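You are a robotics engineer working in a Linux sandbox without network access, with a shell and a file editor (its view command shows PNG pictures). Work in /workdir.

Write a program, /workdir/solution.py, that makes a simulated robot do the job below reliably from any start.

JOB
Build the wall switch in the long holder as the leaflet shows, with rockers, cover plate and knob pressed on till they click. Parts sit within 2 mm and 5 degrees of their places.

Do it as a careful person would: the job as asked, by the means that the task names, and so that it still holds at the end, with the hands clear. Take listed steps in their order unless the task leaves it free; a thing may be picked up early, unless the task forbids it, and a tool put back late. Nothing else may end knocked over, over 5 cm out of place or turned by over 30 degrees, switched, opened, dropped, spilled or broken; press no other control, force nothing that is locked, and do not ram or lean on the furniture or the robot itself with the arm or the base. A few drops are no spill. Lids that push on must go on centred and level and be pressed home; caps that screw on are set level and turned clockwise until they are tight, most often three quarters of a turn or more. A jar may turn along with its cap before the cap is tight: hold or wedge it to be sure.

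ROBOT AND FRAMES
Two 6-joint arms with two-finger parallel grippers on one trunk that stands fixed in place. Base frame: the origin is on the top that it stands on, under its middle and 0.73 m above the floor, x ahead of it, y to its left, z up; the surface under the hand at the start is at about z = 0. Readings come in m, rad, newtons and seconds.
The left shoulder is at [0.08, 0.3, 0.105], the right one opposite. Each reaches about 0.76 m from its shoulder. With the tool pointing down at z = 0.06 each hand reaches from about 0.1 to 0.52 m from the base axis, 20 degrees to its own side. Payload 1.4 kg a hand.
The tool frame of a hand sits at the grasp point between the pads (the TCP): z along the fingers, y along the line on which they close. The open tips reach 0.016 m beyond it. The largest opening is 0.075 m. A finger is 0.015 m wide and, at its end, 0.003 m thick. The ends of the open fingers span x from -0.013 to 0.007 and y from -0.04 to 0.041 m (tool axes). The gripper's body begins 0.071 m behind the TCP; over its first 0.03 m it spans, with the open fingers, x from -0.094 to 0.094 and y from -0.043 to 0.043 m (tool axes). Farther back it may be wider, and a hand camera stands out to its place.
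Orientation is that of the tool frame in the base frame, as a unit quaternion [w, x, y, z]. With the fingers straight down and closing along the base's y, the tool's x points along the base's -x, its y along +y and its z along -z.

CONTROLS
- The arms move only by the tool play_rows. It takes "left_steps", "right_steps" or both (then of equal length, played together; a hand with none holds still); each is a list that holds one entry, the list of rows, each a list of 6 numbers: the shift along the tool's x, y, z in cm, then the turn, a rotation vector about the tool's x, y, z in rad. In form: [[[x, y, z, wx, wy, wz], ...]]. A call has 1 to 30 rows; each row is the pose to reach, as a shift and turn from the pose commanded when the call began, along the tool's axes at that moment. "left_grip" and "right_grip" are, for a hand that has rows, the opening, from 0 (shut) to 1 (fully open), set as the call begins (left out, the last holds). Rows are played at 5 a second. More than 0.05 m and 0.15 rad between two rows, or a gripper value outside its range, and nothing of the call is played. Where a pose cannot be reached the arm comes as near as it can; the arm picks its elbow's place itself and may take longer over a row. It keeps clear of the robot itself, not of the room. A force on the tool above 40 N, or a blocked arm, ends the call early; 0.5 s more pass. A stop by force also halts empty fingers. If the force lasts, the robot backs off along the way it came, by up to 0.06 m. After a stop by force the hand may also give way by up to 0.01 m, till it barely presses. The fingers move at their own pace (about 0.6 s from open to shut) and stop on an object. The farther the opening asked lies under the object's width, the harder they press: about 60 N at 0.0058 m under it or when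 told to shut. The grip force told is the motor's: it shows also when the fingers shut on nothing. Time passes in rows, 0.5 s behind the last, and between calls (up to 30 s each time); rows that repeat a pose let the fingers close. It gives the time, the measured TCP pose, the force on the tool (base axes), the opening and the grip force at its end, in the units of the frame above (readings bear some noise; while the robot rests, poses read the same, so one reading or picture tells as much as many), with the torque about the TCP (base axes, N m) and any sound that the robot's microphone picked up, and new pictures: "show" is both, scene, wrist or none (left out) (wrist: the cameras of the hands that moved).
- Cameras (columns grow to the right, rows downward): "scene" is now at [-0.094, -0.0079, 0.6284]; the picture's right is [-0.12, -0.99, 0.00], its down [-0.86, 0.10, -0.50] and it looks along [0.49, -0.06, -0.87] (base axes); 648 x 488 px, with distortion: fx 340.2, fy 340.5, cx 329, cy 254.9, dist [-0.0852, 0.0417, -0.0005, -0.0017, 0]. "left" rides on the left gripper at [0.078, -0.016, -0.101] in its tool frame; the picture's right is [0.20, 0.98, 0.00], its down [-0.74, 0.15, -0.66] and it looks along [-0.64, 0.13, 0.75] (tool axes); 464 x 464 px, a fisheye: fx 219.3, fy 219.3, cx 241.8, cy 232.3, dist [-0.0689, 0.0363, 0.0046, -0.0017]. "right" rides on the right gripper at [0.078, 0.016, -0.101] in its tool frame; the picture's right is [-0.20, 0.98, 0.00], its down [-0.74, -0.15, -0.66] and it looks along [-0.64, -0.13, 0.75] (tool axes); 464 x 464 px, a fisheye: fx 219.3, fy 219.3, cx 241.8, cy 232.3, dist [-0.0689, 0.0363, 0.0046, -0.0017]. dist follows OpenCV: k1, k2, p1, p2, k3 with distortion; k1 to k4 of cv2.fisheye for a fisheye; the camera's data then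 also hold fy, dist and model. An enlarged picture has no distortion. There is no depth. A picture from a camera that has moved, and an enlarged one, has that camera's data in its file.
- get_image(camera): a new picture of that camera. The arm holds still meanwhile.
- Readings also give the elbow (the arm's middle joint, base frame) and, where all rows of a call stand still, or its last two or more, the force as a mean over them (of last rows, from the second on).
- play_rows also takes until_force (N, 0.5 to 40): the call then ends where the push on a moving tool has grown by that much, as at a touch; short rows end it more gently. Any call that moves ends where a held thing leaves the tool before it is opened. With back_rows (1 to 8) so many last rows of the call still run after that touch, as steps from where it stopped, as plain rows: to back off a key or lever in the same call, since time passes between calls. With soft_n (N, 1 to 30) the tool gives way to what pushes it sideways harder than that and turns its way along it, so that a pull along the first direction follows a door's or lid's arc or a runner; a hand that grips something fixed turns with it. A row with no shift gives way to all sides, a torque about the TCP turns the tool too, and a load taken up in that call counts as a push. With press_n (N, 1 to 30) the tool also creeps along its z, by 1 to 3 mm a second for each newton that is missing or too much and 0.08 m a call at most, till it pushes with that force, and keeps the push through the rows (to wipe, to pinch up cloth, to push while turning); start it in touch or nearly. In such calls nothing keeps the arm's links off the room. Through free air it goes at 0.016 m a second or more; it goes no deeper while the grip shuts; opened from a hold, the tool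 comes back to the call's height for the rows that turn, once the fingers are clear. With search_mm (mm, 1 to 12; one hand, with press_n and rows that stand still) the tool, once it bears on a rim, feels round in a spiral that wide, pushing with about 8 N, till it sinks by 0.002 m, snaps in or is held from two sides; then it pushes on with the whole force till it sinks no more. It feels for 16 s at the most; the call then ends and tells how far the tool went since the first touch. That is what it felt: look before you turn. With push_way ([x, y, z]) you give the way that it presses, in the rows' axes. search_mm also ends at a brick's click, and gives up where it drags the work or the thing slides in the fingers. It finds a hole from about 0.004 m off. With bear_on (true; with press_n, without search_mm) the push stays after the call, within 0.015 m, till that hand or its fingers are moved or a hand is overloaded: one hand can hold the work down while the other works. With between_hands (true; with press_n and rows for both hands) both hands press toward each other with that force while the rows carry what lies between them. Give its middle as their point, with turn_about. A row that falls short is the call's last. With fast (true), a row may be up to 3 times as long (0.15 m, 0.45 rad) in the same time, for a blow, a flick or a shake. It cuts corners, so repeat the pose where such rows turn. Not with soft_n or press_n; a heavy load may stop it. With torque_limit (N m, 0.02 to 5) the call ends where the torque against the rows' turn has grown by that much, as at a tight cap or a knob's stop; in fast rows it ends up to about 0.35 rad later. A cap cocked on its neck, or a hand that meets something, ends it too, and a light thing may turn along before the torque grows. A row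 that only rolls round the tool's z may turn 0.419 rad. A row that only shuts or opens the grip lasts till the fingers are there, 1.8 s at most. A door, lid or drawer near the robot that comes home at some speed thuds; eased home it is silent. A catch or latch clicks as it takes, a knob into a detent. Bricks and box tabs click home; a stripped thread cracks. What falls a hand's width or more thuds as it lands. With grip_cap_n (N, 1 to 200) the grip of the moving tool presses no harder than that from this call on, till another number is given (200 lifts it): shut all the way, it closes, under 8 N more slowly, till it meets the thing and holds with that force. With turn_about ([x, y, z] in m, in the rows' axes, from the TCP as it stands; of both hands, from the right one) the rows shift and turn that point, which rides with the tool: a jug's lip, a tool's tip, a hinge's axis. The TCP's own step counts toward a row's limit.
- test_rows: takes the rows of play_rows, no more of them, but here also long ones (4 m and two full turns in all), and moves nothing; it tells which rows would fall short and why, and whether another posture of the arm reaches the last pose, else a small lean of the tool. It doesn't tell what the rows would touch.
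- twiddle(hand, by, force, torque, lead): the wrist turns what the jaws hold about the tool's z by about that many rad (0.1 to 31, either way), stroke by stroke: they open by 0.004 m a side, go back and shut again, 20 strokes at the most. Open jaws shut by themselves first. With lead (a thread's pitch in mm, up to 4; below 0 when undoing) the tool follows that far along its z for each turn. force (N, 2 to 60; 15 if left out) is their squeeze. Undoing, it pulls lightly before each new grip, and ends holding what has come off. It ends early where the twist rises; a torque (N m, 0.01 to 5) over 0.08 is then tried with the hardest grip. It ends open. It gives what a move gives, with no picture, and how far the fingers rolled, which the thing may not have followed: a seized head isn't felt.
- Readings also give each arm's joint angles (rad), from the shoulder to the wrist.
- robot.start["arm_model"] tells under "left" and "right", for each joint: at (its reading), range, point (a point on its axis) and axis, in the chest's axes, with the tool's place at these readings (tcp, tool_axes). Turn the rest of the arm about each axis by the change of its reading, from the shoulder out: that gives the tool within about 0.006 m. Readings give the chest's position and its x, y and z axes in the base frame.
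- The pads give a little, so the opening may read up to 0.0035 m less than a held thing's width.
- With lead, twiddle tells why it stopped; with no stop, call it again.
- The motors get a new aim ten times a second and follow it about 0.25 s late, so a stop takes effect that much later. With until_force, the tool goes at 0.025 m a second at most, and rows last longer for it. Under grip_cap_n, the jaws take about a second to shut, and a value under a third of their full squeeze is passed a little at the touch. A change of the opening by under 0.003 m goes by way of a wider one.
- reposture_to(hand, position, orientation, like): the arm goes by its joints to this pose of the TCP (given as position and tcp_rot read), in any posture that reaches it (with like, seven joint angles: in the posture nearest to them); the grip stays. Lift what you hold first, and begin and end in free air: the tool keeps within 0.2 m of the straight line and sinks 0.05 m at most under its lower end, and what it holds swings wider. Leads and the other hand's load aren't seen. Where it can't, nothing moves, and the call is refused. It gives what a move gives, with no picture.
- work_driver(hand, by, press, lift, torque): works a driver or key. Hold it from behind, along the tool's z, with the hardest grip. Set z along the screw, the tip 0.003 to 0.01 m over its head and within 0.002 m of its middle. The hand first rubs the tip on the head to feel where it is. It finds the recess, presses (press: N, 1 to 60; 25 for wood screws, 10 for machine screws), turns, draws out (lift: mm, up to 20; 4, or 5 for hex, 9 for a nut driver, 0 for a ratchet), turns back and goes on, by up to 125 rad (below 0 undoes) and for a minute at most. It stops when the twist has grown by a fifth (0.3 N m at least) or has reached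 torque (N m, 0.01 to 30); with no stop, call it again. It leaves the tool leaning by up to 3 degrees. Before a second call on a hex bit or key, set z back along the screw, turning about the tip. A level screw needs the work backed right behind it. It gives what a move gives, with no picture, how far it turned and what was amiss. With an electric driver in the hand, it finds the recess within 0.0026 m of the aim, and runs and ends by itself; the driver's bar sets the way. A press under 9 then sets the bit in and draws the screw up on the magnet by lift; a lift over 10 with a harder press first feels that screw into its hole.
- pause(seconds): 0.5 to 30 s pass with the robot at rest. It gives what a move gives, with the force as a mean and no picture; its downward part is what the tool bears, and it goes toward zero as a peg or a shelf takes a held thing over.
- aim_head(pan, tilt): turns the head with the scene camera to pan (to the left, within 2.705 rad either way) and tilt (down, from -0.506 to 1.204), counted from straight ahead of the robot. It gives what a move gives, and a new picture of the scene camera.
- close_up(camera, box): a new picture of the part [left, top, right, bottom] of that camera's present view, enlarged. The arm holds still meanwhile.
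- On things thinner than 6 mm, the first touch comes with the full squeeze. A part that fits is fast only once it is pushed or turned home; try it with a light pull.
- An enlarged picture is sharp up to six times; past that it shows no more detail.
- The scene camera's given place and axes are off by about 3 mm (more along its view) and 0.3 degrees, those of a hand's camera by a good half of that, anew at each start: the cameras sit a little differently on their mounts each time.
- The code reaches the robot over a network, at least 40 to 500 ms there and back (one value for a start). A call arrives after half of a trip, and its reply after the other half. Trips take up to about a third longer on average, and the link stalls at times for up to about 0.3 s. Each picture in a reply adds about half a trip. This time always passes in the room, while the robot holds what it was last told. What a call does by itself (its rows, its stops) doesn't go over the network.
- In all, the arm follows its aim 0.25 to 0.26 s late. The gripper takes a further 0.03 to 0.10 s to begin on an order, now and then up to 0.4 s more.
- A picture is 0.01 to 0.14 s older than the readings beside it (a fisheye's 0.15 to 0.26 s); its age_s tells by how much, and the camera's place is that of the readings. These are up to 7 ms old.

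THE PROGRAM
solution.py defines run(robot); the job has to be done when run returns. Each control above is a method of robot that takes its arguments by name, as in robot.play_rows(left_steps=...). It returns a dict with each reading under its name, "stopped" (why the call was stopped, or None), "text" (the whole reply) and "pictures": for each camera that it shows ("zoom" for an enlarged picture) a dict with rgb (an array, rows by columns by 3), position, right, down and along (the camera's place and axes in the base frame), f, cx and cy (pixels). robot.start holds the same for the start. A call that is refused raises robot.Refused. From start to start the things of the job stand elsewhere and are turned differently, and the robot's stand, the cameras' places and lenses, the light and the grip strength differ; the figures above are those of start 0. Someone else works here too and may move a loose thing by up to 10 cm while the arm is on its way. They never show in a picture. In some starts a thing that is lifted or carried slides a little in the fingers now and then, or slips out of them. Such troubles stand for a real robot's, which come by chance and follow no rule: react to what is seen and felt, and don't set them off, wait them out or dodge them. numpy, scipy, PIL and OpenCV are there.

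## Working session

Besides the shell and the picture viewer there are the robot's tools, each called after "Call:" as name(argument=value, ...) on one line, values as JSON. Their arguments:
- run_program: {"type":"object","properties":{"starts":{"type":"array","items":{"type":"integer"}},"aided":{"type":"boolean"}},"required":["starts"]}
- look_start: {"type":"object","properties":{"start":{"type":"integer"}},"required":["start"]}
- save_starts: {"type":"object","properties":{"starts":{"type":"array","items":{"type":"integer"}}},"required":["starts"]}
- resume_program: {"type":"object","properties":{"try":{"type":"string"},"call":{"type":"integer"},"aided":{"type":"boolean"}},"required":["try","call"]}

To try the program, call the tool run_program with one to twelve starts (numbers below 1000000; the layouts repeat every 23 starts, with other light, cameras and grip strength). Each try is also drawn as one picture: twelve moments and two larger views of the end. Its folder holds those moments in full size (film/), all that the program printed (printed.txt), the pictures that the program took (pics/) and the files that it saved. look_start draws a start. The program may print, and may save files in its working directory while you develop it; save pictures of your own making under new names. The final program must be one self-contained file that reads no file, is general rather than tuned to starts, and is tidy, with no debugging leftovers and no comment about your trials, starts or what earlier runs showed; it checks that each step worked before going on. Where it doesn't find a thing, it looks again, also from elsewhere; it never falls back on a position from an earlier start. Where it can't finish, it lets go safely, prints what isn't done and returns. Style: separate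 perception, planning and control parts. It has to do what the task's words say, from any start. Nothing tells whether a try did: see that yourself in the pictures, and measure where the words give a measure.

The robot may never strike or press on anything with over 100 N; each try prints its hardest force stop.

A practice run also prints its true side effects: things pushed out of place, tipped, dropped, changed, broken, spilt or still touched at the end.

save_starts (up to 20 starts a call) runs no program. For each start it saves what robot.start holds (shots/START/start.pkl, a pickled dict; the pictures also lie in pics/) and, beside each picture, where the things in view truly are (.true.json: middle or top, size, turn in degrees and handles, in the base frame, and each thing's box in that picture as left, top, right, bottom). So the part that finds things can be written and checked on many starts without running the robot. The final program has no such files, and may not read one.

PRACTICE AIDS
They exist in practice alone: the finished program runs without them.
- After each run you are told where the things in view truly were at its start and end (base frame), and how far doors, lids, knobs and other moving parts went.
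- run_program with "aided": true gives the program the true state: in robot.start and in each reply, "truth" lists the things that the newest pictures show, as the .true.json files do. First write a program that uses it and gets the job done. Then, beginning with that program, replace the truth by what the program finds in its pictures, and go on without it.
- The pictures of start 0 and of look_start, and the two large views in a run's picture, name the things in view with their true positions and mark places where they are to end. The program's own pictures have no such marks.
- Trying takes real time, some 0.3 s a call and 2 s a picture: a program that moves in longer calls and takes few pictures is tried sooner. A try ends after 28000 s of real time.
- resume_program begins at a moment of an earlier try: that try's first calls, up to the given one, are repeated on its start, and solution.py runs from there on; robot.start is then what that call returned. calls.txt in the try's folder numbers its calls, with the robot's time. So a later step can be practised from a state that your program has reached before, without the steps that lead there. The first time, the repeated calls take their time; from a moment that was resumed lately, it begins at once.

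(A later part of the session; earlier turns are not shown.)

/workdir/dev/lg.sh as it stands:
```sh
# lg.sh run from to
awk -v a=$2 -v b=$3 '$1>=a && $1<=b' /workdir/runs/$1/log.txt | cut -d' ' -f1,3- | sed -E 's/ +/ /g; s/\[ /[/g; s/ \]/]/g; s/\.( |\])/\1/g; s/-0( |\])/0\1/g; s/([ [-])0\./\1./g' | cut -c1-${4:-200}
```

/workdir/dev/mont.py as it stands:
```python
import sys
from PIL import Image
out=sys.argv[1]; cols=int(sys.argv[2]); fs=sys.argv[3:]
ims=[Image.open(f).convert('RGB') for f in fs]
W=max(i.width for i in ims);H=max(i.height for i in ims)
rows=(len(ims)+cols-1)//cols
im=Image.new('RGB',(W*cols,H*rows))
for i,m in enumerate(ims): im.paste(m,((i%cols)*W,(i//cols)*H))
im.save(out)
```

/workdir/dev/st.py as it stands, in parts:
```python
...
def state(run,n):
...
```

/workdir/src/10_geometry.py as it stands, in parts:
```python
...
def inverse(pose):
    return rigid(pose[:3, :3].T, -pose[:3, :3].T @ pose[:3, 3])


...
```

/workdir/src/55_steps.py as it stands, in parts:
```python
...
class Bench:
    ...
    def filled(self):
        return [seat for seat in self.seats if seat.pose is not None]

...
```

```bash
cd /workdir; cat src/70_fitter.py; cat dev/hooks.py
```

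```text
class Builder:
    """Carries out the leaflet's steps and checks each of them."""

    ATTEMPTS = 20
    AROUND = ((0, 0), (0, 1), (0, -1), (-1, 1), (-1, -1), (1, 0))
    HUNT = [(1, 150), (2, 150), (1, 1000), *((ring, 100) for ring in range(3, 9))]    # ring, guesses for each square
    FIXED = spread_of(0.01 * MM, 0.01 * MM, 0.01 * DEG, 0.01 * DEG)
    LEVEL = spread_of(2.5 * MM, 0.2 * MM, 0.05 * DEG, 2 * DEG)
    PERCHED = spread_of(3 * MM, 3 * MM, 2 * DEG, 2 * DEG)

    def __init__(self, robot):
        self.rig = Rig(robot)
        self.arms = [Arm(self.rig, side) for side in HANDS]
        self.scout = Scout(self.rig, self.arms)
        self.bench = self.planner = None
        self.resting = set()
        self.upset = set()    # the kinds of which a part may have tipped over

    # Finding things ---------------------------------------------------------------------

    def survey(self):
        for arm in self.arms:
            arm.move(Planner.drawn_in(arm, raised_to(arm.tool, 0.15), 0.26))
            arm.find_fingers()
        holder = self.scout.find_holder()
        self.bench = Bench(holder, self.scout.find_leaflet(holder))
        self.planner = Planner(self.bench, self.arms)
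        self.search()

    def search(self):
        """Looks for the loose parts: from the head, and from the hands for those that it misses."""
        for arm in self.arms:
            self.rest(arm)
        self.scout.scan_from_head(self.bench)
        for bearings, arm in itertools.product(((70, 30), (-10, -50, -90)), self.arms):
            for lookout in self.planner.lookouts(arm, bearings, 0.27) if self.bench.missing else ():
                if self.bench.missing and self.bench.covers(lookout[:3, 3], 0.08):
                    self.wake(arm)
                    self.travel(arm, lookout, opening=WIDEST)
                    self.scout.scan_from_hand(self.bench, arm, self.bench.missing, self.AROUND)

    def look_around(self, arm, kind, point):
        """Looks for an upright part round a point; whether one more was found."""
        self.travel(arm, self.planner.facing(arm, point), opening=WIDEST)
        return self.scout.scan_from_hand(self.bench, arm, [kind], self.AROUND)

    def hunt(self, kind, point):
        """Looks for a fallen part in ever wider rings: the head finds it and a hand sees how it lies."""
        self.upset.add(kind)
        for ring, tries in self.HUNT:
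            for arm in self.arms:
                self.rest(arm)
            suspects = self.scout.suspects(self.bench, kind, point, ring, tries)
            if any(self.visit(kind, suspect.middle) for suspect in suspects[:2]):
                return

    def visit(self, kind, point):
        """Looks for a fallen part at a point with one hand, or else the other; whether it is there."""
        for arm in sorted(self.arms, key=lambda arm: abs(np.linalg.norm(point - arm.linkage.foot) - 0.25)):
            with suppress(Setback):
                self.wake(arm)
                self.travel(arm, self.planner.facing(arm, point), opening=WIDEST)
                if (part := self.examine(arm, kind, point)) and not self.bench.refutes(part):
                    self.bench.loose.append(part)
                    return True
        return False

    def examine(self, arm, kind, point):
        """How a fallen part lies; near the holder, the hand first takes its bearings from that."""
        if apart(self.bench.holder, rigid(shift=point)) < HOLDER.radius + 20 * MM:
            with suppress(Setback):
                self.sight_assembly(arm, arm.close_up(self.bench.holder[:3, 3], 0.11), self.bench.holder)
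        return self.scout.examine(self.bench, arm, kind, point)

    def locate(self, arm, part):
        """Finds a loose part under the hand again."""
        doubt = np.sqrt(np.trace(arm.error.spread_at(inverse(part.pose) @ arm.tool)[:2, :2]))
        view = arm.close_up(part.middle, part.kind.radius + 16 * MM + 2 * doubt)
        screens = [(solid.moved(inverse(arm.camera)), -2 * MM * part.perched) for solid in self.bench.assembly]
        pose = arm.sight(view, part.kind.shape, part.pose, self.PERCHED if part.perched else self.LEVEL, screens)
        if pose is None:
            self.bench.loose.remove(part)
            self.bench.unseen.append(part)
            if part.kind.upright in self.upset:
                self.hunt(part.kind.upright, part.middle)
            else:
                self.look_around(arm, part.kind, part.middle)
            raise Setback(f"the {part.kind.name} is not where it was seen")
        part.pose = pose

    def reconsider(self, arm, part):
        """Checks from this side how a part lies that may have tipped over."""
        self.bench.loose.remove(part)
        seen = self.examine(arm, part.kind.upright, part.middle) or part
        turn = inverse(part.pose @ part.kind.upright_axes) @ seen.pose @ seen.kind.upright_axes
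        alike = min(turn[2, 2], 1 if part.kind.upright.round else abs(turn[1, 1])) > np.cos(12 * DEG)
        self.bench.loose.append(part if alike else seen)
        if not alike:
            raise Setback(f"the {part.kind.name} lies otherwise than it seemed")

    def sight_assembly(self, arm, view, origin, hiding=()):
        """Corrects a hand's pose by the holder and the parts in it."""
        group = Group((seat.kind.shape, inverse(origin) @ seat.pose, 1.0) for seat in self.bench.filled)
        screens = [(solid.moved(inverse(arm.camera)), 0.7 * MM) for solid in hiding]
        if arm.sight(view, group, origin, self.FIXED, screens, least=0.55) is None:
            raise Setback("the holder cannot be made out from the hand")

    def refine(self, arm, view, seat, hiding=()):
        """Measures where in its play a fitted part sits."""
        others = [solid for other in self.bench.filled[self.bench.filled.index(seat) + 1:]
                  for solid in other.kind.solids(other.pose)]
        screens = arm.screens() + [(solid.moved(inverse(view.pose)), 0.4 * MM) for solid in [*hiding, *others]]
        sureness = sureness_of(0.4 * MM, 0.01 * MM, 0.01 * DEG, 0.4 * MM / seat.kind.radius)
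        to_camera = inverse(view.pose)
        fit = fit_shape(view, seat.kind.shape, to_camera @ seat.place, sureness, to_camera @ seat.pose, screens,
                        blurs=(2, 1.5, 1, 1))
        if fit.support > 0.6 and fit.share > 0.35:
            shift = view.pose @ fit.pose @ inverse(seat.pose)
            for other in self.bench.filled:
                if seat in other.stack:
                    other.pose = shift @ other.pose

    def watch(self, leg, seat, refine=False, pressed=False):
        """How far the held part is from its place, as six numbers in the seat's axes."""
        arm = leg.arm
        self.check_hold(arm)
        view = arm.close_up((arm.tool @ arm.hold)[:3, 3], max(52 * MM, seat.kind.radius + 20 * MM))
        arm.find_hold(view, self.bench.assembly, shaded=pressed)
        self.sight_assembly(arm, view, seat.place, seat.kind.solids(arm.tool @ arm.hold))
        for lower in seat.base.stack[1:] if refine else ():
            self.refine(arm, view, lower, seat.kind.solids(arm.tool @ arm.hold))
        return offset_of(inverse(seat.place) @ arm.tool @ arm.hold @ inverse(leg.turn))

    # Moving -----------------------------------------------------------------------------

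    def travel(self, arm, goal, **options):
        routes = (self.planner.route(arm, goal, margins) for margins in Planner.MARGINS)
        route = next(filter(None, routes), None)
        if route is None:
            raise Setback(f"the {arm.side} arm has no clear way")
        self.resting.discard(arm)
        arm.move(*route, **options)

    def rest(self, arm):
        if arm not in self.resting:
            self.travel(arm, self.planner.rest_poses[arm])
            self.resting.add(arm)

    def wake(self, arm):
        """Clears the other arm away; the first time, measures this arm's error on the holder."""
        for other in self.arms:
            if other is not arm:
                self.rest(other)
        if not arm.calibrated:
            self.travel(arm, self.planner.facing(arm, self.bench.holder[:3, 3]), opening=WIDEST)
            arm.calibrated = True
            if arm.fingers_support < 0.88:
                arm.find_fingers()
            self.sight_assembly(arm, arm.close_up(self.bench.holder[:3, 3], 0.13), self.bench.holder)

    # Handling ---------------------------------------------------------------------------

    @staticmethod
    def check_hold(arm):
        if not arm.holds():
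            raise Setback(f"the {arm.held.name} is not in the fingers")

    def fetch(self, leg):
        """Picks a loose part up."""
        arm, part = leg.arm, leg.part
        self.wake(arm)
        hover = part.kind.size[2] - part.kind.tips_mm * MM + 20 * MM
        try:
            self.travel(arm, self.planner.aloft(arm, part.pose @ leg.grasp), opening=leg.opening, fine=True)
            if part.kind.upright in self.upset:
                self.reconsider(arm, part)
            self.locate(arm, part)
            arm.move(*steps_between(arm.tool, raised(part.pose @ leg.grasp, hover), 12 * MM, 1.0), fine=True)
            self.locate(arm, part)
            self.grab(leg)
        except Setback:
            part.failed_grasps.append((arm.side, leg.grasp))
            raise
        self.bench.loose.remove(part)
        arm.lift(24 * MM)
        self.check_hold(arm)

    def grab(self, leg):
        """Lowers the open fingers round a part and shuts them."""
        arm, part = leg.arm, leg.part
        for patience in (1, 1, 1.3, 1.7, 2.2):
            arm.move(part.pose @ leg.grasp, fine=True)
            self.locate(arm, part)
            miss = offset_of(inverse(part.pose) @ arm.tool @ inverse(leg.grasp))
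            if (np.abs(miss) < patience * np.array([2 * MM, 2 * MM, 1 * MM, 1.5 * DEG, 3 * DEG, 2.5 * DEG])).all():
                break
        else:
            raise Setback(f"the fingers did not get round the {part.kind.name}")
        arm.grip(0)
        arm.held, arm.hold = part.kind, between_pads(part.kind, inverse(arm.tool) @ part.pose)

    def bring(self, arm, pose):
        """Carries the held part high over a pose, and sees how it sits in the fingers before it comes down."""
        self.travel(arm, self.planner.aloft(arm, pose @ inverse(arm.hold)))
        self.check_hold(arm)
        with suppress(Setback):
            arm.find_hold(arm.close_up((arm.tool @ arm.hold)[:3, 3], max(52 * MM, arm.held.radius + 25 * MM)))

    def over_seat(self, leg, seat, height, aside=(0, 0)):
        """The tool pose that has the held part at a height over its place."""
        grasp = leg.turn @ inverse(leg.arm.hold)
        slid = np.abs(offset_of(leg.grasp @ leg.arm.hold))
        if slid[2] > 4.5 * MM or slid[4] > 12 * DEG or leg.arm.slack(raised(seat.place @ grasp, height)) < 0:
            raise Setback(f"the {seat.kind.name} has shifted too far in the fingers")
        return seat.place @ flat(*aside, height) @ grasp

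    def line_up(self, leg, seat, aside):
        """Brings the held part to rest just above what guides it."""
        height = (seat.kind.entry_mm + 3) * MM
        turn = min(1.5 * DEG, 0.45 * MM / seat.kind.radius)
        for patience in (1, 1.2, 1.5, 1.8, 2.2, 2.6, 3.5):
            leg.arm.move(self.over_seat(leg, seat, height, aside), fine=True)
            miss = self.watch(leg, seat) - (*aside, height, 0, 0, 0)
            if (np.abs(miss) < patience * np.array([0.6 * MM, 0.6 * MM, 2 * MM, DEG, DEG, turn])).all():
                return
        raise Setback(f"the {seat.kind.name} could not be lined up")

    def push_home(self, leg, seat, clicks):
        """Lowers the lined-up part, and presses harder only once it is nearly home; whether it went in."""
        arm, kind = leg.arm, seat.kind
        for force, seconds, near in ((4, 1.6 + kind.entry_mm / 9, 1.8 * MM), (10, 1.6, 3 * MM), (20, 2, 3.4 * MM)):
            arm.press(force, seconds)
            if kind.clicks and self.rig.clicks > clicks:
                return True
            miss = self.watch(leg, seat, pressed=True)
            height = miss[2] + np.abs(miss[3:5]) @ kind.size[1::-1] / 2
            if not kind.clicks and height < near:
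                return True
            if height > min(kind.entry_mm - 1, 7) * MM:
                over_rim = miss[2] - kind.entry_mm * MM
                if not kind.clicks and not kind.large and 0.8 * MM < over_rim < 4 * MM:
                    arm.lower_hold(0.7 * over_rim)
                return False
        return kind.clicks and height < 0.8 * MM

    def insert(self, leg, seat):
        """Takes the held part to its seat and fits it."""
        arm, hover, clicks = leg.arm, (seat.kind.entry_mm + 22) * MM, self.rig.clicks
        self.bring(arm, raised(seat.place, hover) @ leg.turn)
        arm.move(self.over_seat(leg, seat, hover), fine=True)
        for aside in np.array([(0, 0), (0, 0), (-0.8, 0), (0.8, 0), (0, 0.7), (0, -0.7)]) * MM:
            self.watch(leg, seat, refine=True)
            self.line_up(leg, seat, aside)
            if self.push_home(leg, seat, clicks):
                return
            arm.lift(12 * MM + (raised(seat.place, seat.kind.entry_mm * MM) - arm.tool @ arm.hold)[2, 3])
        raise Setback(f"the {seat.kind.name} did not go in")

    @staticmethod
    def let_go(arm):
        arm.held = arm.hold = None
        arm.grip(min(WIDEST, arm.opening + 12 * MM))
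        arm.lift(30 * MM)

    def inspect(self, arm, seat):
        """How far from its place a hand's camera shows a seat's part, as six numbers."""
        view = arm.close_up(seat.place[:3, 3], max(60 * MM, seat.kind.radius + 20 * MM))
        self.sight_assembly(arm, view, seat.place, seat.kind.solids(seat.place))
        screens = arm.screens() + [(solid.moved(inverse(view.pose)), 0.0) for solid in self.bench.assembly]
        fit = seek_shape(view, seat.kind.shape, inverse(view.pose) @ seat.place,
                         sureness_of(0.5 * MM, 3 * MM, 3 * DEG, 1.5 * DEG), 6 * MM, screens, slop=0.3 * MM)
        if fit.support < 0.6:
            raise Setback(f"no {seat.kind.name} is seen in its place")
        return offset_of(inverse(seat.place) @ view.pose @ fit.pose)

    def check_seat(self, arm, seat):
        """Looks at a seat from a few heights; how far from its place its part sits, or None if none is seen."""
        misses = []
        for _ in range(3):
            with suppress(Setback):
                misses.append(self.inspect(arm, seat))
                if is_home(misses[-1]):
                    break
            arm.lift(15 * MM)
        return misses[-1] if misses else None

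    def confirm(self, arm, seat):
        """Checks, with the hand clear, that a part has stayed where it was pressed; a click holds it there."""
        miss = self.check_seat(arm, seat)
        if miss is not None and is_home(miss):
            seat.pose = seat.place @ flat(*np.clip(miss[:2], -0.4 * MM, 0.4 * MM))
        elif miss is not None and not seat.kind.clicks:
            self.bench.loose.append(Sighting(seat.kind, nudged(seat.place, miss), 1.0))
            raise Setback(f"the {seat.kind.name} sits askew")
        elif miss is None and self.look_around(arm, seat.kind, seat.place[:3, 3]):
            raise Setback(f"the {seat.kind.name} has come out again")
        else:
            seat.pose = seat.place

    def set_down(self, arm, place):
        """Stands the held part on the bench."""
        kind = arm.held
        self.bring(arm, place)
        arm.move(raised(place, 20 * MM) @ inverse(arm.hold))
        arm.move(raised(place, 6 * MM) @ inverse(arm.hold))
        arm.press(4, 2.4)
        pose = arm.tool @ arm.hold
        self.bench.note([Sighting(kind, flat(*pose[:2, 3], 0, yaw_of(pose)), 1.0)])
        self.let_go(arm)

    def recover(self):
        """After a setback: stands a part that is still held on the bench, or looks for one that has slipped out."""
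        for arm in self.arms:
            if arm.holds():
                with suppress(Setback):
                    arm.lift(20 * MM)
                self.set_down(arm, self.planner.parking_for(arm))
            elif arm.held:
                kind, point = arm.held.upright, arm.tool[:3, 3]
                self.let_go(arm)
                self.hunt(kind, point)

    # The job ----------------------------------------------------------------------------

    def choose(self, seat):
        """The next leg toward filling a seat; where there is none, it looks for the parts again."""
        for _ in range(2):
            if leg := self.planner.next_leg(seat):
                return leg
            self.search()
            if seat.kind in self.bench.missing:
                self.hunt(seat.kind, seat.place[:3, 3])
                self.bench.patience += 2
        return self.planner.next_leg(seat)

    def advance(self, leg, seat):
        """Does one errand toward filling a seat."""
        self.fetch(leg)
        arm = leg.arm
        if leg.spot is not None:
            self.set_down(arm, leg.spot)
        elif arm.held.righted:
            arm.held, arm.hold = arm.held.righted, arm.hold @ arm.held.righted_axes
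            self.set_down(arm, self.planner.parking_for(arm))
        else:
            self.insert(leg, seat)
            self.let_go(arm)
            self.confirm(arm, seat)

    def fill(self, seat):
        for _ in range(self.ATTEMPTS):
            try:
                self.recover()
                if not (leg := self.choose(seat)):
                    break
                self.advance(leg, seat)
            except (Setback, ValueError, cv2.error) as setback:
                print(f"{seat.kind.name}: {setback}")
            if seat.pose is not None:
                return
        raise Setback(f"the {seat.kind.name} could not be fitted")

    def build(self):
        self.survey()
        for seat in self.bench.empty:
            self.fill(seat)

    def finish(self):
        """Leaves the hands empty and clear of the work."""
        for _ in range(3):
            with suppress(Setback):
                self.recover()
        for arm in self.arms if self.planner else ():
            with suppress(Setback):
                if arm.holds():
                    arm.press(3, 5)
                    self.let_go(arm)
                self.rest(arm)


def run(robot):
    builder = Builder(robot)
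    try:
        builder.build()
    except Setback as setback:
        print(f"Stopped: {setback}.")
    finally:
        builder.finish()
    left = builder.bench.empty if builder.bench else leaflet_steps(None)[1:]
    print("Not fitted: " + ", ".join(seat.kind.name for seat in left) if left else "The wall switch is built.")
# debugging hooks, exec'd at the end of the program's namespace
import pickle, time, os, functools, traceback
np.set_printoptions(precision=2, suppress=True, linewidth=220)
STD=('clock','left_','right_','chest','head','left joints','right joints')
G={}
def o6(T):
    o=offset_of(T) if np.ndim(T)==2 else T; return np.r_[o[:3]*1000,o[3:]/DEG]
def log(*a): print(G['S'].n,G['S'].last['clock'],*a,file=G['log'],flush=True)
class Spy:
    def __init__(s,robot):
        s._r=robot; s.start=robot.start; s.Refused=robot.Refused; s.n=0; s.last=robot.start; s.truth={}; s.rec=open('rec.pkl','wb'); os.makedirs('dbg',exist_ok=True); s.f=open('calls.log','w')
    def __getattr__(s,name):
        if name.startswith('__'): raise AttributeError(name)
        def call(**kw):
            try: r=getattr(s._r,name)(**kw)
            finally: s.n+=1
            if 'left_position' in r: s.last=r
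            if r.get('truth'): s.truth=r['truth']
            extra=[l for l in r['text'].split('\n') if not l.startswith(STD)] if name not in('close_up','get_image') else []
            a={k:(f"{len(v[0])}x{np.round(v[0][-1],2).tolist()}" if k.endswith('steps') else np.round(v,2).tolist() if not isinstance(v,str) else v) for k,v in kw.items()}
            h='left' if 'left_steps' in kw else 'right' if 'right_steps' in kw else None
            print(s.n,s.last['clock'],name,a,(r[h+'_position'],r[h+'_wrist_force'],r[h+'_grip_width'],r[h+'_joint angles']) if h and name=='play_rows' else '',extra,file=s.f,flush=True)
            if (extra or r.get('stopped')) and name=='play_rows': log('   #',r.get('stopped') or '',' | '.join(extra)[:200])
            return r
        return call
def draw(view,shape,pose,screens,img):
    t=trace(view,shape,pose,screens)
    if len(t.index):
        for p,b in zip(t.pixels,match_edges(view,t,1.0)[1]): cv2.circle(img,(int(round(p[0]*8)),int(round(p[1]*8))),6,(0,255,0) if b>0.5 else (255,0,255),-1,cv2.LINE_AA,3)
    return img
def dump(view): cv2.imwrite(f"dbg/{G['S'].n:03d}.jpg",cv2.putText(view.dbg.copy(),str(G['S'].n),(3,14),0,.5,(255,255,0))[...,::-1],[1,80])
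def canvas(view):
    if not hasattr(view,'dbg'): view.dbg=view.rgb.copy()
    return view.dbg
NAMES={id(k.shape):k.name for k in (HOLDER,FRAME,BODY,DIMMER,SLIDER,RED_ROCKER,COVER,KNOB)}; NAMES[id(LEAFLET)]='leaflet'
_seek=seek_shape
def seek_shape(view,shape,exp,sure,reach,screens=(),*a,**k):
    f=_seek(view,shape,exp,sure,reach,screens,*a,**k); G.setdefault('sup',[]).append(round(f.support,2)); G['fit']=f; G['view']=view
    draw(view,shape,f.pose,screens,canvas(view)); dump(view)
    what=[(NAMES.get(id(m[0])),m[1]) for m in shape.members] if isinstance(shape,Group) else NAMES.get(id(shape),'fingers')
    pickle.dump(dict(n=G['S'].n,tag=G.get('tag'),what=what,exp=exp,sure=sure,reach=reach,screens=[(s.planes.astype('f4'),m) for s,m in screens],a=a,pose=f.pose,info=f.information,support=f.support,cam=view.pose,
        read={k:v for k,v in G['S'].last.items() if k.startswith(('left_','right_'))}),G['S'].rec); G['S'].rec.flush()
    return f
_find=find_parts
def find_parts(view,kinds,*a,**k):
    t=time.process_time(); r=_find(view,kinds,*a,**k); canvas(view)
    for p in r: draw(view,p.kind.shape,inverse(view.pose)@p.pose,(),view.dbg)
    dump(view); log('   find',[brief(p) for p in r][:6]); return r
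_tum=find_tumbled
def find_tumbled(view,kind,point,half,others,screens,*a,**k):
    t=time.process_time(); r=_tum(view,kind,point,half,others,screens,*a,**k); canvas(view); os.makedirs('tum',exist_ok=True)
    pickle.dump(dict(view={k:v for k,v in view.__dict__.items() if k not in('tone','dbg')},kind=kind.name,point=point,half=half,others=[(o.kind.name,stances(o.kind.upright).index(o.kind),o.pose) for o in others.things],screens=[(s.planes,m) for s,m in screens],truth=G['S'].truth),open(f"tum/{G['S'].n:03d}.pkl",'wb'))
    if r: draw(view,r.kind.shape,inverse(view.pose)@r.pose,(),view.dbg)
    dump(view)
    if r or view.width<500: log('   tumbled','hand' if view.width<500 else 'head',r and brief(r),r and 'merit %.0f'%r.merit,'%.0fs'%(time.process_time()-t))
    return r
def st(k): return ('','/side','/inv','/end')[stances(k.upright).index(k)]
def brief(p): return f"{p.kind.name.split()[-1] if 'rocker' not in p.kind.name else p.kind.upright.name[:3]}{st(p.kind)} {p.pose[0,3]*1000:.0f},{p.pose[1,3]*1000:.0f}{',%.0f'%(yaw_of(p.pose)/DEG) if p.kind.righted else ''}{' z%.0f t%.0f'%(p.pose[2,3]*1000,tilt_of(p.pose)/DEG) if p.perched else ''} {p.support:.2f}"
def sups(): return G.pop('sup',[])
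def hook(cls,name,after=None,before=None):
    if not hasattr(cls,name): return
    f=getattr(cls,name)
    def g(s,*a,**k):
        if before: before(s,*a,**k)
        old=G.get('tag'); G['tag']=name
        try: r=f(s,*a,**k)
        except Setback as e:
            if not getattr(e,'told',0): log('!! SETBACK in',name,':',e,sups()); e.told=1
            raise
        finally: G['tag']=old
        if after: after(s,r,*a,**k)
        return r
    setattr(cls,name,g)
def legtext(l): return 'None' if l is None else f"{l.arm.side} {brief(l.part)} turn {yaw_of(l.grasp)/DEG:.0f} lean {np.arcsin(-l.grasp[2,0])/DEG:.0f} cant {np.arcsin(l.grasp[2,1])/DEG:.0f} open {l.opening*1000:.0f} cost {l.cost:.1f}"+(f" RELAY {o6(l.spot)[[0,1,5]].round()}" if l.spot is not None else '')
class Pk(pickle.Pickler):
    def persistent_id(s,o):
        if isinstance(o,Spy): return 'spy'
        if isinstance(o,Kind): return 'Kstances(%s)[%d]'%(next(n for n,v in globals().items() if v is o.upright),stances(o.upright).index(o))
        if isinstance(o,type) and globals().get(o.__name__) is o and o.__module__==Spy.__module__: return 'K'+o.__name__
class Up(pickle.Unpickler):
    def persistent_load(s,i): return G['S'] if i=='spy' else eval(i[1:])
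def save(b):
    os.makedirs('state',exist_ok=True)
    for v in b.rig.lenses.values(): v.__dict__.pop('dbg',None)
    keep={k:(v.rgb,v.tone) for k,v in b.rig.lenses.items()}
    for v in b.rig.lenses.values(): v.rgb=v.tone=None
    r=b.rig.readings; b.rig.readings=None
    try: Pk(open(f"state/{G['S'].n}.pkl",'wb')).dump(b)
    finally:
        b.rig.readings=r
        for k,v in b.rig.lenses.items(): v.rgb,v.tone=keep[k]
def truth_of(kind,near):
    T=[t for t in G['S'].truth if t['name']==kind.name]
    return min(((t['centre'],t['yaw'],t['tilt']) for t in T),key=lambda t:np.linalg.norm(t[0]-near[:3,3]),default='')
err=lambda a:o6(a.error.offset(a.angles)).round(1)
hook(Arm,'find_fingers',lambda s,r:log('fingers',s.side,r,s.mount[:3,3]*1000,sups()))
hook(Scout,'find_holder',lambda s,r:log('holder',o6(r)[[0,1,5]]))
hook(Scout,'find_leaflet',lambda s,r,h:log('leaflet',o6(inverse(h)@r)[[0,1,5]],sups()))
hook(Scout,'scan_from_head',lambda s,r,b,*a:log('HEAD SCAN',len(b.loose),[brief(p) for p in b.loose],'missing',[k.name for k in b.missing]))
hook(Builder,'search',lambda s,r,*a:log('SEARCHED',len(s.bench.loose),'missing',[k.name for k in s.bench.missing]))
hook(Builder,'fill',before=lambda s,seat:(log('==',s.bench.seats.index(seat),seat.kind.name),save(s)))
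hook(Builder,'recover',before=lambda s:save(s))
hook(Planner,'next_leg',lambda s,r,seat:log('LEG',legtext(r),'%.1fs'%(time.process_time()-G['t'])),lambda *a:G.update(t=time.process_time()))
hook(Planner,'rest_pose',lambda s,r,a:log('rest',a.side,r[:3,3]))
hook(Builder,'wake',lambda s,r,a:G.get('sup') and log('wake',a.side,'err',err(a),sups()))
hook(Builder,'locate',lambda s,r,a,p,*_:log('  locate',sups(),'miss',o6(inverse(p.pose)@a.tool@inverse(G['leg'].grasp)).round(1),'moved',o6(inverse(G['p0'])@p.pose)[[0,1,5]].round(1),'jump',o6(inverse(G['t0'])@a.tool).round(1)),lambda s,a,p,*_:G.update(t0=a.tool,p0=p.pose))
hook(Builder,'fetch',lambda s,r,l:log('  got',round(l.arm.opening*1000,1),'hold',o6(l.grasp@l.arm.hold).round(1),'err',err(l.arm)),lambda s,l:G.update(leg=l))
hook(Builder,'watch',lambda s,r,l,seat,**k:log('  watch',G['tag'],sups(),'miss',o6(r).round(1),'hold',o6(l.grasp@l.arm.hold).round(1),'jump',o6(inverse(G['t0'])@l.arm.tool).round(1),'Fz',l.arm.reading('wrist_force')[2]),lambda s,l,seat,**k:G.update(t0=l.arm.tool))
hook(Builder,'push_home',lambda s,r,l,seat,*_:log('  PUSH',seat.kind.name,r))
hook(Builder,'inspect',lambda s,r,a,seat:log('  CONFIRM' if r is not None else '  UNSEEN',seat.kind.name,sups(),o6(r).round(1) if r is not None else '',truth_of(seat.kind,seat.place)))
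hook(Builder,'confirm')
hook(Builder,'hunt',lambda s,r,k,p:log('HUNTED',[brief(q) for q in s.bench.loose if q.kind.upright is k][-1:],'truth',[(t['centre'],t['yaw'],t['tilt']) for t in G['S'].truth if t['name']==k.name]))
hook(Planner,'parking_for',lambda s,r,a:log('  park',st(a.held),o6(r).round(),'lean %.0f'%(lean_of(r@inverse(a.hold))/DEG)))
hook(Builder,'bring',lambda s,r,a,p:log('  bring',sups(),'hold',o6(G['leg'].grasp@a.hold).round(1) if 'leg' in G else ''))
for _n in ('line_up','insert','set_down','advance','survey','finish','grab','look_around','reconsider'): hook(Builder,_n)
hook(Builder,'set_down',lambda s,r,*a:log('  set down',sups()))
def _route(s,arm,goal,margin,_r=Planner.route):
    t=time.process_time(); r=_r(s,arm,goal,margin); t=time.process_time()-t
    if r is None or t>1: log('   route',arm.side,goal[:3,3],margin,r and len(r),'%.1fs'%t)
    return r
Planner.route=_route
_run=run
def run(robot):
    G['S']=S=Spy(robot); G['log']=open('log.txt','w'); t=time.time()
    if 'state' in OPT:
        S.n=int(os.path.basename(OPT['state'])[:-4]); old=Up(open(OPT['state'],'rb')).load(); old.rig.readings=S.start
        Builder.__init__=lambda s,r:s.__dict__.update(old.__dict__); Builder.survey=lambda s:None
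    if 'patch' in OPT: exec(open(OPT['patch']).read(),globals())
    try: _run(S)
    except BaseException: log('CRASH',traceback.format_exc()); raise
    log('END real %.0f cpu %.0f'%(time.time()-t,time.process_time()))
```

```bash
cd /workdir; grep -n "SETBACK" runs/025_start88/log.txt | cut -c1-200; echo; grep -n "SETBACK" runs/025_start85/log.txt | cut -c1-200; echo; grep -h "watch\|CONFIRM" runs/025_start88/log.txt | awk '{print $1,$3,$4,$5,$6,$7,$8,$9}' | cut -c1-70 | head -120 | paste - - -
```

```text
142:232 396.1 !! SETBACK in watch : the holder cannot be made out from the hand [0.96, 0.52]
199:338 589.1 !! SETBACK in watch : the holder cannot be made out from the hand [0.94, 0.54]
209:358 621.6 !! SETBACK in watch : the holder cannot be made out from the hand [0.96, 0.54]
231:397 690.9 !! SETBACK in locate : the white rocker is not where it was seen [0.01]

223:377 741.7 !! SETBACK in watch : the cover plate cannot be made out in the fingers [0.56, 0.56, 0.66]
227:383 756.7 !! SETBACK in set_down : the left arm was stopped: stopped in row 1 (left hand): the held thing left the tool; the commanded pose is now the measured one []
253:416 958.1 !! SETBACK in locate : the cover plate is not where it was seen []

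44 watch insert [0.97, 0.95] miss [-4.4 -3.8	46 watch line_up [0.96, 0.98] miss [-0.1 0.5	48 watch push_home [0.93, 0.96] miss [ 0.
51 CONFIRM switch frame [0.98, 0.92] [-0. 0.3	67 watch insert [0.99, 0.93] miss [-1.5 -2.4	69 watch line_up [1.0, 0.95] miss [-0.7 -0.
71 watch line_up [1.0, 0.95] miss [ 0.8	73 watch line_up [1.0, 0.96] miss [-0.3 -0.7	75 watch push_home [1.0, 0.94] miss [-0.3 -0.4
78 CONFIRM switch body [0.9, 0.96] [ 0.1	90 watch insert [0.95, 0.88] miss [ 2.8	92 watch line_up [0.85, 0.82] miss [ 0.2
94 watch line_up [0.85, 0.85] miss [ 1.7	96 watch line_up [0.84, 0.77] miss [-0. 1.6	98 watch line_up [0.81, 0.83] miss [-1.8 -1.3
100 watch line_up [0.78, 0.8] miss [-0.5 0.	102 watch push_home [0.81, 0.91] miss [-0. 0.4	105 CONFIRM switch body [0.88, 0.9] [-0.1 0.2
140 watch insert [0.87, 0.95] miss [ 2.9	142 watch line_up [0.77, 0.77, 0.77, 0.96] miss	144 watch line_up [0.79, 0.79, 0.79, 0.96] miss
146 watch line_up [0.77, 0.77, 0.77, 0.97] miss	148 watch push_home [0.78, 0.96] miss [ 0.3	151 CONFIRM switch body [0.94, 0.94] [ 0.
183 watch insert [0.98, 0.83] miss [ 5.3	185 watch line_up [0.98, 0.99] miss [ 0.2	187 watch push_home [0.96, 0.99] miss [-0.1 0.2
190 CONFIRM dimmer module [0.92, 0.95] [ 0.	202 watch insert [0.95, 0.93] miss [-0.9 -1.7	204 watch line_up [0.94, 0.97] miss [ 0.5
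206 watch line_up [0.93, 0.97] miss [-1. 1.5	208 watch line_up [0.95, 0.97] miss [ 0.2	210 watch push_home [0.79, 0.96] miss [-0. -0.
213 CONFIRM contact slider [0.92, 0.93] [-0. 0.3	232 !! SETBACK in watch : the holder	253 watch insert [0.95, 0.93] miss [-1.8 0.4
255 watch line_up [0.9, 0.91] miss [ 0.7	257 watch line_up [0.91, 0.91] miss [ 0.4	259 watch push_home [0.93, 0.93] miss [ 0.7
262 CONFIRM contact slider [0.78, 0.92] [ 0.1	294 watch insert [0.96, 0.7] miss [ 2.2	296 watch line_up [0.94, 0.74] miss [-0.2 0.5
298 watch push_home [0.95, 0.71] miss [-0.3 0.5	300 watch push_home [0.94, 0.7] miss [-0.3 0.5	303 CONFIRM contact slider [0.69, 0.95] [-0. -0.2
316 watch insert [0.95, 0.72] miss [-1.3 -0.1	318 watch line_up [0.96, 0.65] miss [-1.2 -1.	320 watch line_up [0.96, 0.69] miss [ 0.1
322 watch line_up [0.96, 0.68] miss [ 0.3	326 CONFIRM red rocker [0.61, 0.96] [ 0.1	338 !! SETBACK in watch : the holder
358 !! SETBACK in watch : the holder	380 watch insert [0.96, 0.57] miss [-3.6 3.	382 watch line_up [0.96, 0.67] miss [ 0.6
384 watch line_up [0.96, 0.66] miss [-0.2 1.	386 watch line_up [0.96, 0.68] miss [-0.6 0.4	390 CONFIRM white rocker [0.61, 0.96] [-0. -0.1
411 watch insert [0.98, 0.78] miss [ 3.	413 watch line_up [0.98, 0.83] miss [-0. 0.1	417 CONFIRM white rocker [0.82, 0.96] [-0. -0.
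429 watch insert [0.83, 0.82] miss [-3.4 -1.1	431 watch line_up [0.96, 0.86] miss [ 1.1	433 watch line_up [0.96, 0.85] miss [ 0.
435 watch push_home [0.96, 0.86] miss [ 0.	437 watch insert [0.96, 0.82] miss [-0.2 -0.1	439 watch line_up [0.98, 0.82] miss [ 0.4
441 watch line_up [0.96, 0.86] miss [-0.5 -1.	443 watch line_up [0.96, 0.83] miss [ 1.	445 watch line_up [0.97, 0.86] miss [-0.1 1.7
447 watch line_up [0.94, 0.85] miss [-0.9 -0.9	451 CONFIRM cover plate [0.83, 0.84] [-0. -0.6	465 watch insert [0.99, 0.81] miss [ 0.7
467 watch line_up [0.95, 0.81] miss [ 0.6	469 watch line_up [0.97, 0.86] miss [-0.6 -0.4	473 CONFIRM dimmer knob [0.83, 0.96] [ 0.
```

```bash
cd /workdir; R=runs/025_start88/dbg; python dev/mont.py dev/m.png 3 $R/232.jpg $R/253.jpg $R/294.jpg $R/338.jpg $R/358.jpg $R/411.jpg; bash dev/lg.sh 025_start88 213 262
```

```text
213 CONFIRM contact slider [.92, .93] [0 .3 0 -.5 .7 .3] 
213 == 7 contact slider
213 LEG left slider 103,-12 .88 turn 0 lean 8 cant 0 open 44 cost 2.7 .2s
216 locate [.93] miss [-2.1 -2.5 75.9 -.6 -1 -.3] moved [3.7 .5 .6] jump [1.4 1.2 2.5 -.2 .8 .1]
218 locate [.93] miss [.8 -1 26.2 -.1 -.1 -.4] moved [.4 .2 .3] jump [1.2 0 0 .1 .4 0]
220 locate [.98] miss [1 .4 -1.6 0 .3 0] moved [-1.1 .5 .1] jump [-.4 .2 1.2 -.1 -.3 0]
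222 locate [.99] miss [-.6 0 -1.6 .2 .1 -.1] moved [-.8 .2 0] jump [-.6 -.2 .4 .1 -.3 0]
224 locate [.96] miss [-.4 -.2 1.6 -.2 .4 .3] moved [-.1 0 .1] jump [-.8 -.1 .3 0 -.3 0]
226 locate [.98] miss [-.8 0 -.3 -.1 .1 0] moved [-.4 .2 -.2] jump [-.6 .1 .1 -.1 -.2 0]
228 got 26.7 hold [.5 0 .7 0 -.2 0] err [-3 -.6 3.5 -2.2 -1.3 4]
230 bring [.99] hold [.5 -.1 .8 .2 -.5 .2]
232 !! SETBACK in watch : the holder cannot be made out from the hand [.96, .52]
233 park [200 240 0 0 0 60] lean 8
235 bring [.98] hold [.5 .2 .8 .2 -.5 .1]
240 set down []
240 LEG left slider 199,239 1.00 turn 180 lean 0 cant 0 open 44 cost .0 .2s
243 locate [.95] miss [3.4 2.9 78.5 .6 -.6 .5] moved [-.7 -.2 .1] jump [-.4 .5 -.3 -.1 -.1 0]
245 locate [.95] miss [-.8 .9 26.5 -.2 .6 .1] moved [-1.5 .1 -.3] jump [.8 .4 .7 -.1 .4 -.1]
247 locate [.97] miss [.2 .2 .1 -.3 .6 -.1] moved [-.7 -1.2 .2] jump [1 -.5 -.7 .3 .4 .1]
249 got 27.1 hold [-.2 0 .2 0 -.7 0] err [-.1 2.9 1.5 -.3 -2.1 4]
251 bring [.96] hold [-.9 0 .4 .1 4.2 -.1]
253 watch insert [.95, .93] miss [-1.8 .4 28 .7 -.2 .6] hold [-1 0 .4 .1 4.6 -.1] jump [-1.5 .3 -.9 .6 0 0] Fz .7
255 watch line_up [.9, .91] miss [.7 1.7 7.8 .2 -.3 -.1] hold [-1 0 .4 .1 4.9 -.1] jump [-.3 -.2 -.2 .2 .1 -.1] Fz .2
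257 watch line_up [.91, .91] miss [.4 .6 8.7 .2 -.1 .1] hold [-1 -.1 .4 0 5 -.1] jump [.2 .1 -.1 .1 0 .1] Fz .1
259 watch push_home [.93, .93] miss [.7 .4 .8 .3 0 .2] hold [-1 0 .5 0 4.9 0] jump [-.3 -.3 -.1 .2 0 -.1] Fz 5.7
259 PUSH contact slider True
262 CONFIRM contact slider [.78, .92] [.1 -.5 .2 -.2 .7 0] 
262 == 8 contact slider
262 LEG right slider 325,-176 .76 turn 180 lean 0 cant 0 open 44 cost 3.5 RELAY [220 0 0] 2.6s
```

View /workdir/dev/m.png

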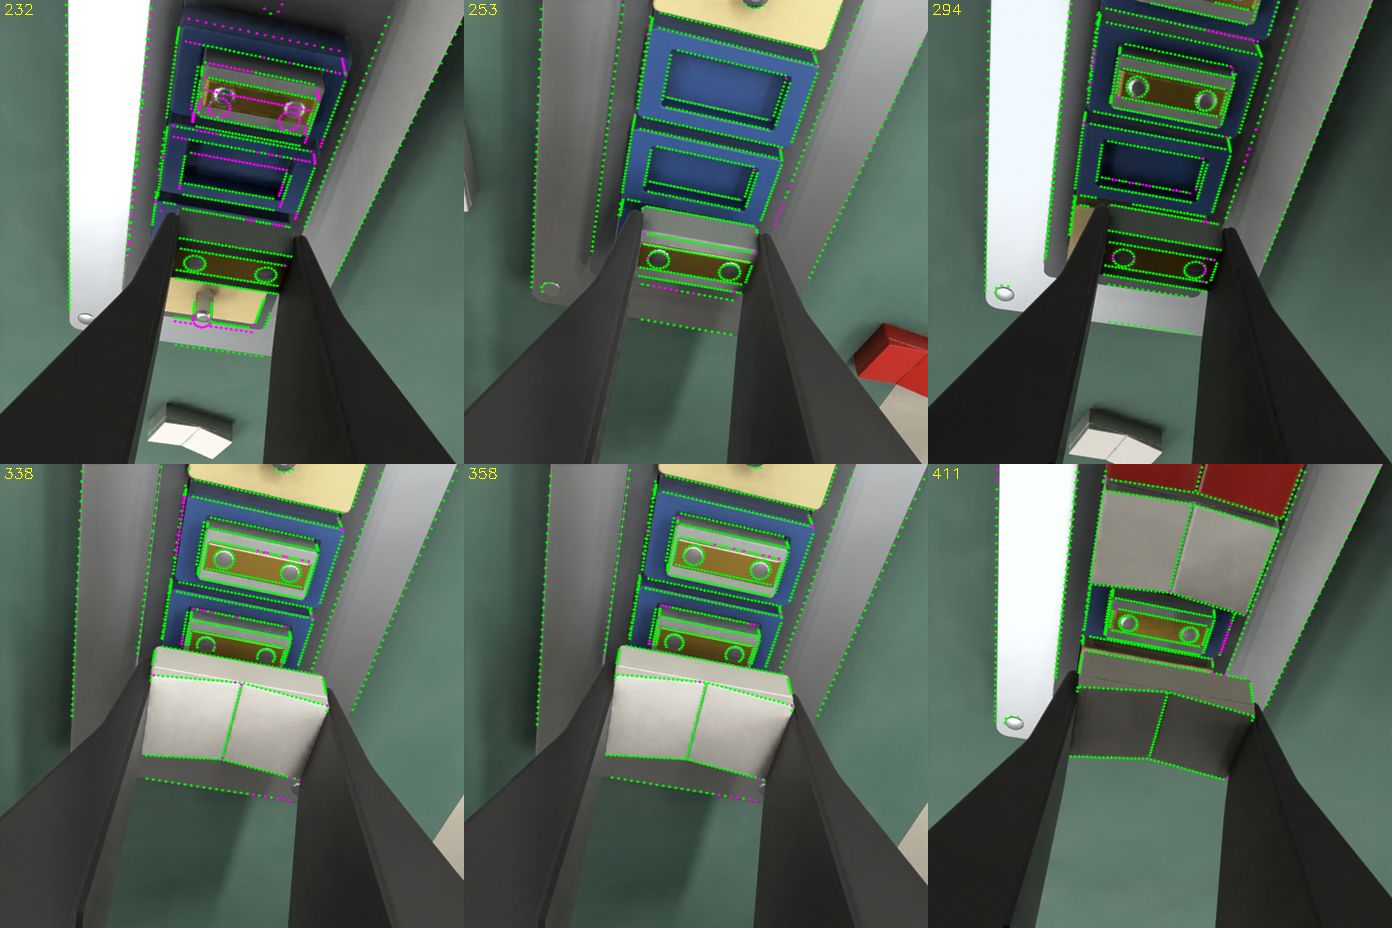

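```bash
cd /workdir; cat dev/st.py; ls runs/025_start88/state | sort -n | tr '\n' ' '; cat > dev/t45.py <<'E'
exec(open('/workdir/dev/st.py').read())
import sys
run=sys.argv[1]
for n in sys.argv[2:]:
    b=state(run,int(n))
    print(n,[ (s.kind.name.split()[-1][:4],o6(inverse(s.place)@s.pose)[[0,1,5]].round(1).tolist()) for s in b.bench.filled[1:]])
E
python dev/t45.py 025_start88 190 213 262 303 326 390 417 2>&1 | tail -12; bash dev/lg.sh 025_start88 262 340
```

```text
"""load a saved state: b=state(run,n)"""
__name__='x'
exec(open('/workdir/dev/plan_all.py').read())
class Up(pickle.Unpickler):
    def persistent_load(s,i): return None if i=='spy' else eval(i[1:])
def state(run,n):
    b=Up(open(f'/workdir/runs/{run}/state/{n}.pkl','rb')).load()
    f=open(f'/workdir/runs/{run}/rec.pkl','rb')
    try:
        while True:
            r=pickle.load(f)
            if r['n']>n: break
            b.rig.readings=r['read']
    except EOFError: pass
    b.planner=Planner(b.bench,b.arms)
    return b
31.pkl 51.pkl 78.pkl 105.pkl 124.pkl 151.pkl 169.pkl 190.pkl 213.pkl 232.pkl 262.pkl 279.pkl 303.pkl 326.pkl 338.pkl 358.pkl 390.pkl 397.pkl 417.pkl 451.pkl 473.pkl 190 [('fram', [-0.0, 0.3, -0.1]), ('body', [0.1, -0.4, 0.0]), ('body', [-0.1, 0.2, 0.0]), ('body', [0.0, -0.2, 0.0]), ('modu', [0.0, 0.1, 0.0])]
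213 [('fram', [-0.0, 0.3, -0.1]), ('body', [0.1, -0.3, 0.0]), ('body', [-0.1, 0.2, 0.0]), ('body', [0.0, -0.2, 0.0]), ('modu', [0.0, 0.1, 0.0]), ('slid', [-0.0, 0.3, 0.0])]
262 [('fram', [-0.0, 0.3, -0.1]), ('body', [0.1, -0.3, 0.0]), ('body', [-0.2, 0.2, -0.1]), ('body', [0.0, -0.2, 0.0]), ('modu', [0.0, 0.1, 0.0]), ('slid', [-0.0, 0.3, 0.0]), ('slid', [0.1, -0.4, 0.0])]
303 [('fram', [-0.0, 0.3, -0.1]), ('body', [0.1, -0.3, 0.0]), ('body', [-0.2, 0.2, -0.1]), ('body', [-0.5, 0.0, 0.2]), ('modu', [0.0, 0.1, 0.0]), ('slid', [-0.0, 0.3, 0.0]), ('slid', [0.1, -0.4, 0.0]), ('slid', [-0.0, -0.2, 0.0])]
326 [('fram', [-0.0, 0.3, -0.1]), ('body', [0.1, -0.3, 0.0]), ('body', [-0.2, 0.2, -0.1]), ('body', [-0.5, 0.0, 0.2]), ('modu', [0.0, 0.1, 0.0]), ('slid', [-0.1, 0.3, 0.1]), ('slid', [0.1, -0.4, 0.0]), ('slid', [-0.0, -0.2, 0.0]), ('rock', [0.1, -0.4, 0.0])]
390 [('fram', [-0.0, 0.3, -0.1]), ('body', [0.1, -0.3, 0.0]), ('body', [0.3, -0.1, -0.2]), ('body', [-0.5, 0.0, 0.2]), ('modu', [0.0, 0.1, 0.0]), ('slid', [-0.1, 0.3, 0.1]), ('slid', [-0.2, -0.1, 0.1]), ('slid', [-0.0, -0.2, 0.0]), ('rock', [0.1, -0.4, 0.0]), ('rock', [-0.0, -0.1, 0.0])]
417 [('fram', [-0.0, 0.3, -0.1]), ('body', [0.1, -0.3, 0.0]), ('body', [0.3, -0.1, -0.2]), ('body', [-0.5, 0.0, 0.2]), ('modu', [0.0, 0.1, 0.0]), ('slid', [-0.1, 0.3, 0.1]), ('slid', [-0.2, -0.1, 0.1]), ('slid', [-0.0, 0.0, 0.1]), ('rock', [0.1, -0.4, 0.0]), ('rock', [-0.0, -0.1, 0.0]), ('rock', [-0.0, -0.0, 0.0])]
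262 CONFIRM contact slider [.78, .92] [.1 -.5 .2 -.2 .7 0] 
262 == 8 contact slider
262 LEG right slider 325,-176 .76 turn 180 lean 0 cant 0 open 44 cost 3.5 RELAY [220 0 0] 2.6s
266 locate [.99] miss [1.5 2.4 83 -.2 .1 1.7] moved [.1 -.3 -1.3] jump [-.9 -1.6 -1.5 .5 -.3 -.3]
268 locate [.97] miss [.9 -1.1 23.1 -.2 0 0] moved [-.3 .6 .1] jump [-.3 -.4 1 .1 0 0]
270 locate [.95] miss [-.9 -.8 -.6 0 .3 -.1] moved [-.2 .3 -.1] jump [.6 -.2 .3 .1 .4 0]
272 got 26.8 hold [.2 0 .7 0 -.1 0] err [7.2 6.4 2.6 -3.7 1.3 .5]
274 bring [.92] hold [.1 0 1.4 -.1 2.7 0]
279 set down []
279 LEG left slider 219,0 1.00 turn 180 lean 0 cant 0 open 44 cost .0 .1s
284 locate [.98] miss [-2.6 2.8 82.7 .7 -.1 -.5] moved [-.1 -.6 .4] jump [1.4 1.9 1.1 -.5 .4 .1]
286 locate [.97] miss [-1.7 .4 25.8 0 .1 -.2] moved [-.1 -.5 0] jump [.1 .4 .9 -.1 .1 0]
288 locate [.96] miss [.4 -.3 .2 .3 0 .2] moved [-.2 .1 -.1] jump [.4 .3 .3 -.1 .2 0]
290 got 26.9 hold [-.7 0 1.2 0 -.2 0] err [3.7 .4 3.5 -1.3 -2 4]
292 bring [.97] hold [-.3 -.1 2.1 0 .7 -.1]
294 watch insert [.96, .7] miss [2.2 2.4 31.7 .7 0 -.4] hold [-.4 -.1 2.1 0 1.4 -.1] jump [-1.3 2 -1.2 -.1 -.7 .1] Fz .9
296 watch line_up [.94, .74] miss [-.2 .5 7.4 -.1 .4 .1] hold [-.4 0 2.1 0 1.7 -.1] jump [-.3 .2 .2 -.1 0 0] Fz .1
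298 watch push_home [.95, .71] miss [-.3 .5 1.8 0 .4 0] hold [-.4 -.1 2.1 0 1.6 -.1] jump [.1 .1 -.3 -.1 .1 .1] Fz 4.3
300 watch push_home [.94, .7] miss [-.3 .5 1.7 .1 .3 0] hold [-.4 -.1 2.1 0 1.5 -.1] jump [-.1 .1 -.3 -.1 0 -.1] Fz 12.3
300 PUSH contact slider True
303 CONFIRM contact slider [.69, .95] [0 -.2 -.5 -.2 -.7 .1] 
303 == 9 red rocker
303 LEG left red 205,291 .96 turn 0 lean 0 cant 0 open 56 cost .0 .1s
305 locate [.99] miss [-3.5 .2 82.9 .2 .4 -.3] moved [.7 -.3 .1] jump [-1.2 -.6 .2 .2 -.4 0]
307 locate [.98] miss [-.5 .7 29.2 .2 .5 .3] moved [.4 .1 .2] jump [-.7 -.2 0 .1 -.2 0]
309 locate [.92] miss [.2 .2 -.5 0 -.5 0] moved [.9 .1 -.2] jump [.3 -.2 -.1 0 .1 0]
311 got 39.4 hold [.6 0 1 0 .1 0] err [-.4 4.4 -2.5 -.9 1.9 4.1]
314 bring [.96] hold [.2 .2 1.5 .2 1 .1]
316 watch insert [.95, .72] miss [-1.3 -.1 28.5 -.3 .9 .5] hold [.1 .2 1.6 .1 1.4 .1] jump [-1 -.2 -.9 -.2 -.6 -.4] Fz -.7
318 watch line_up [.96, .65] miss [-1.2 -1 8 -.2 .2 .2] hold [.1 .2 1.6 .2 1.5 .1] jump [-.6 -.1 0 0 -.1 0] Fz 1.4
320 watch line_up [.96, .69] miss [.1 1 10.8 .1 .2 .1] hold [0 .2 1.5 .1 1.6 .1] jump [.2 -.1 -.2 0 .1 0] Fz .2
322 watch line_up [.96, .68] miss [.3 -.5 8.8 0 .1 0] hold [0 .2 1.5 .2 1.6 .1] jump [-.2 .1 .2 0 -.1 0] Fz .2
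323 # heard: snap
323 PUSH red rocker True
326 CONFIRM red rocker [.61, .96] [.1 -.5 .5 -.8 .3 0] 
326 == 10 white rocker
326 LEG left whi 397,231 .91 turn 180 lean 0 cant 0 open 56 cost .0 .2s
328 locate [.94] miss [-.5 -.6 83.3 .1 .4 .3] moved [-.6 -.3 -.2] jump [.2 .1 0 .1 .1 -.1]
330 locate [.96] miss [.1 .2 31.3 -.4 .1 -.1] moved [-.3 -.3 .1] jump [.5 0 -.6 .1 .1 0]
332 locate [.97] miss [-.2 -.2 -.9 0 .2 .1] moved [-.3 -.2 0] jump [.6 -.1 -.2 .1 .2 0]
334 got 39.3 hold [-.2 0 1.8 0 -.1 0] err [1.6 -1.3 .2 -2 -1 3.9]
336 bring [.94] hold [.2 -.2 2.3 0 -.3 0]
338 !! SETBACK in watch : the holder cannot be made out from the hand [.94, .54]
339 park [200 240 0 0 0 30] lean -0
```

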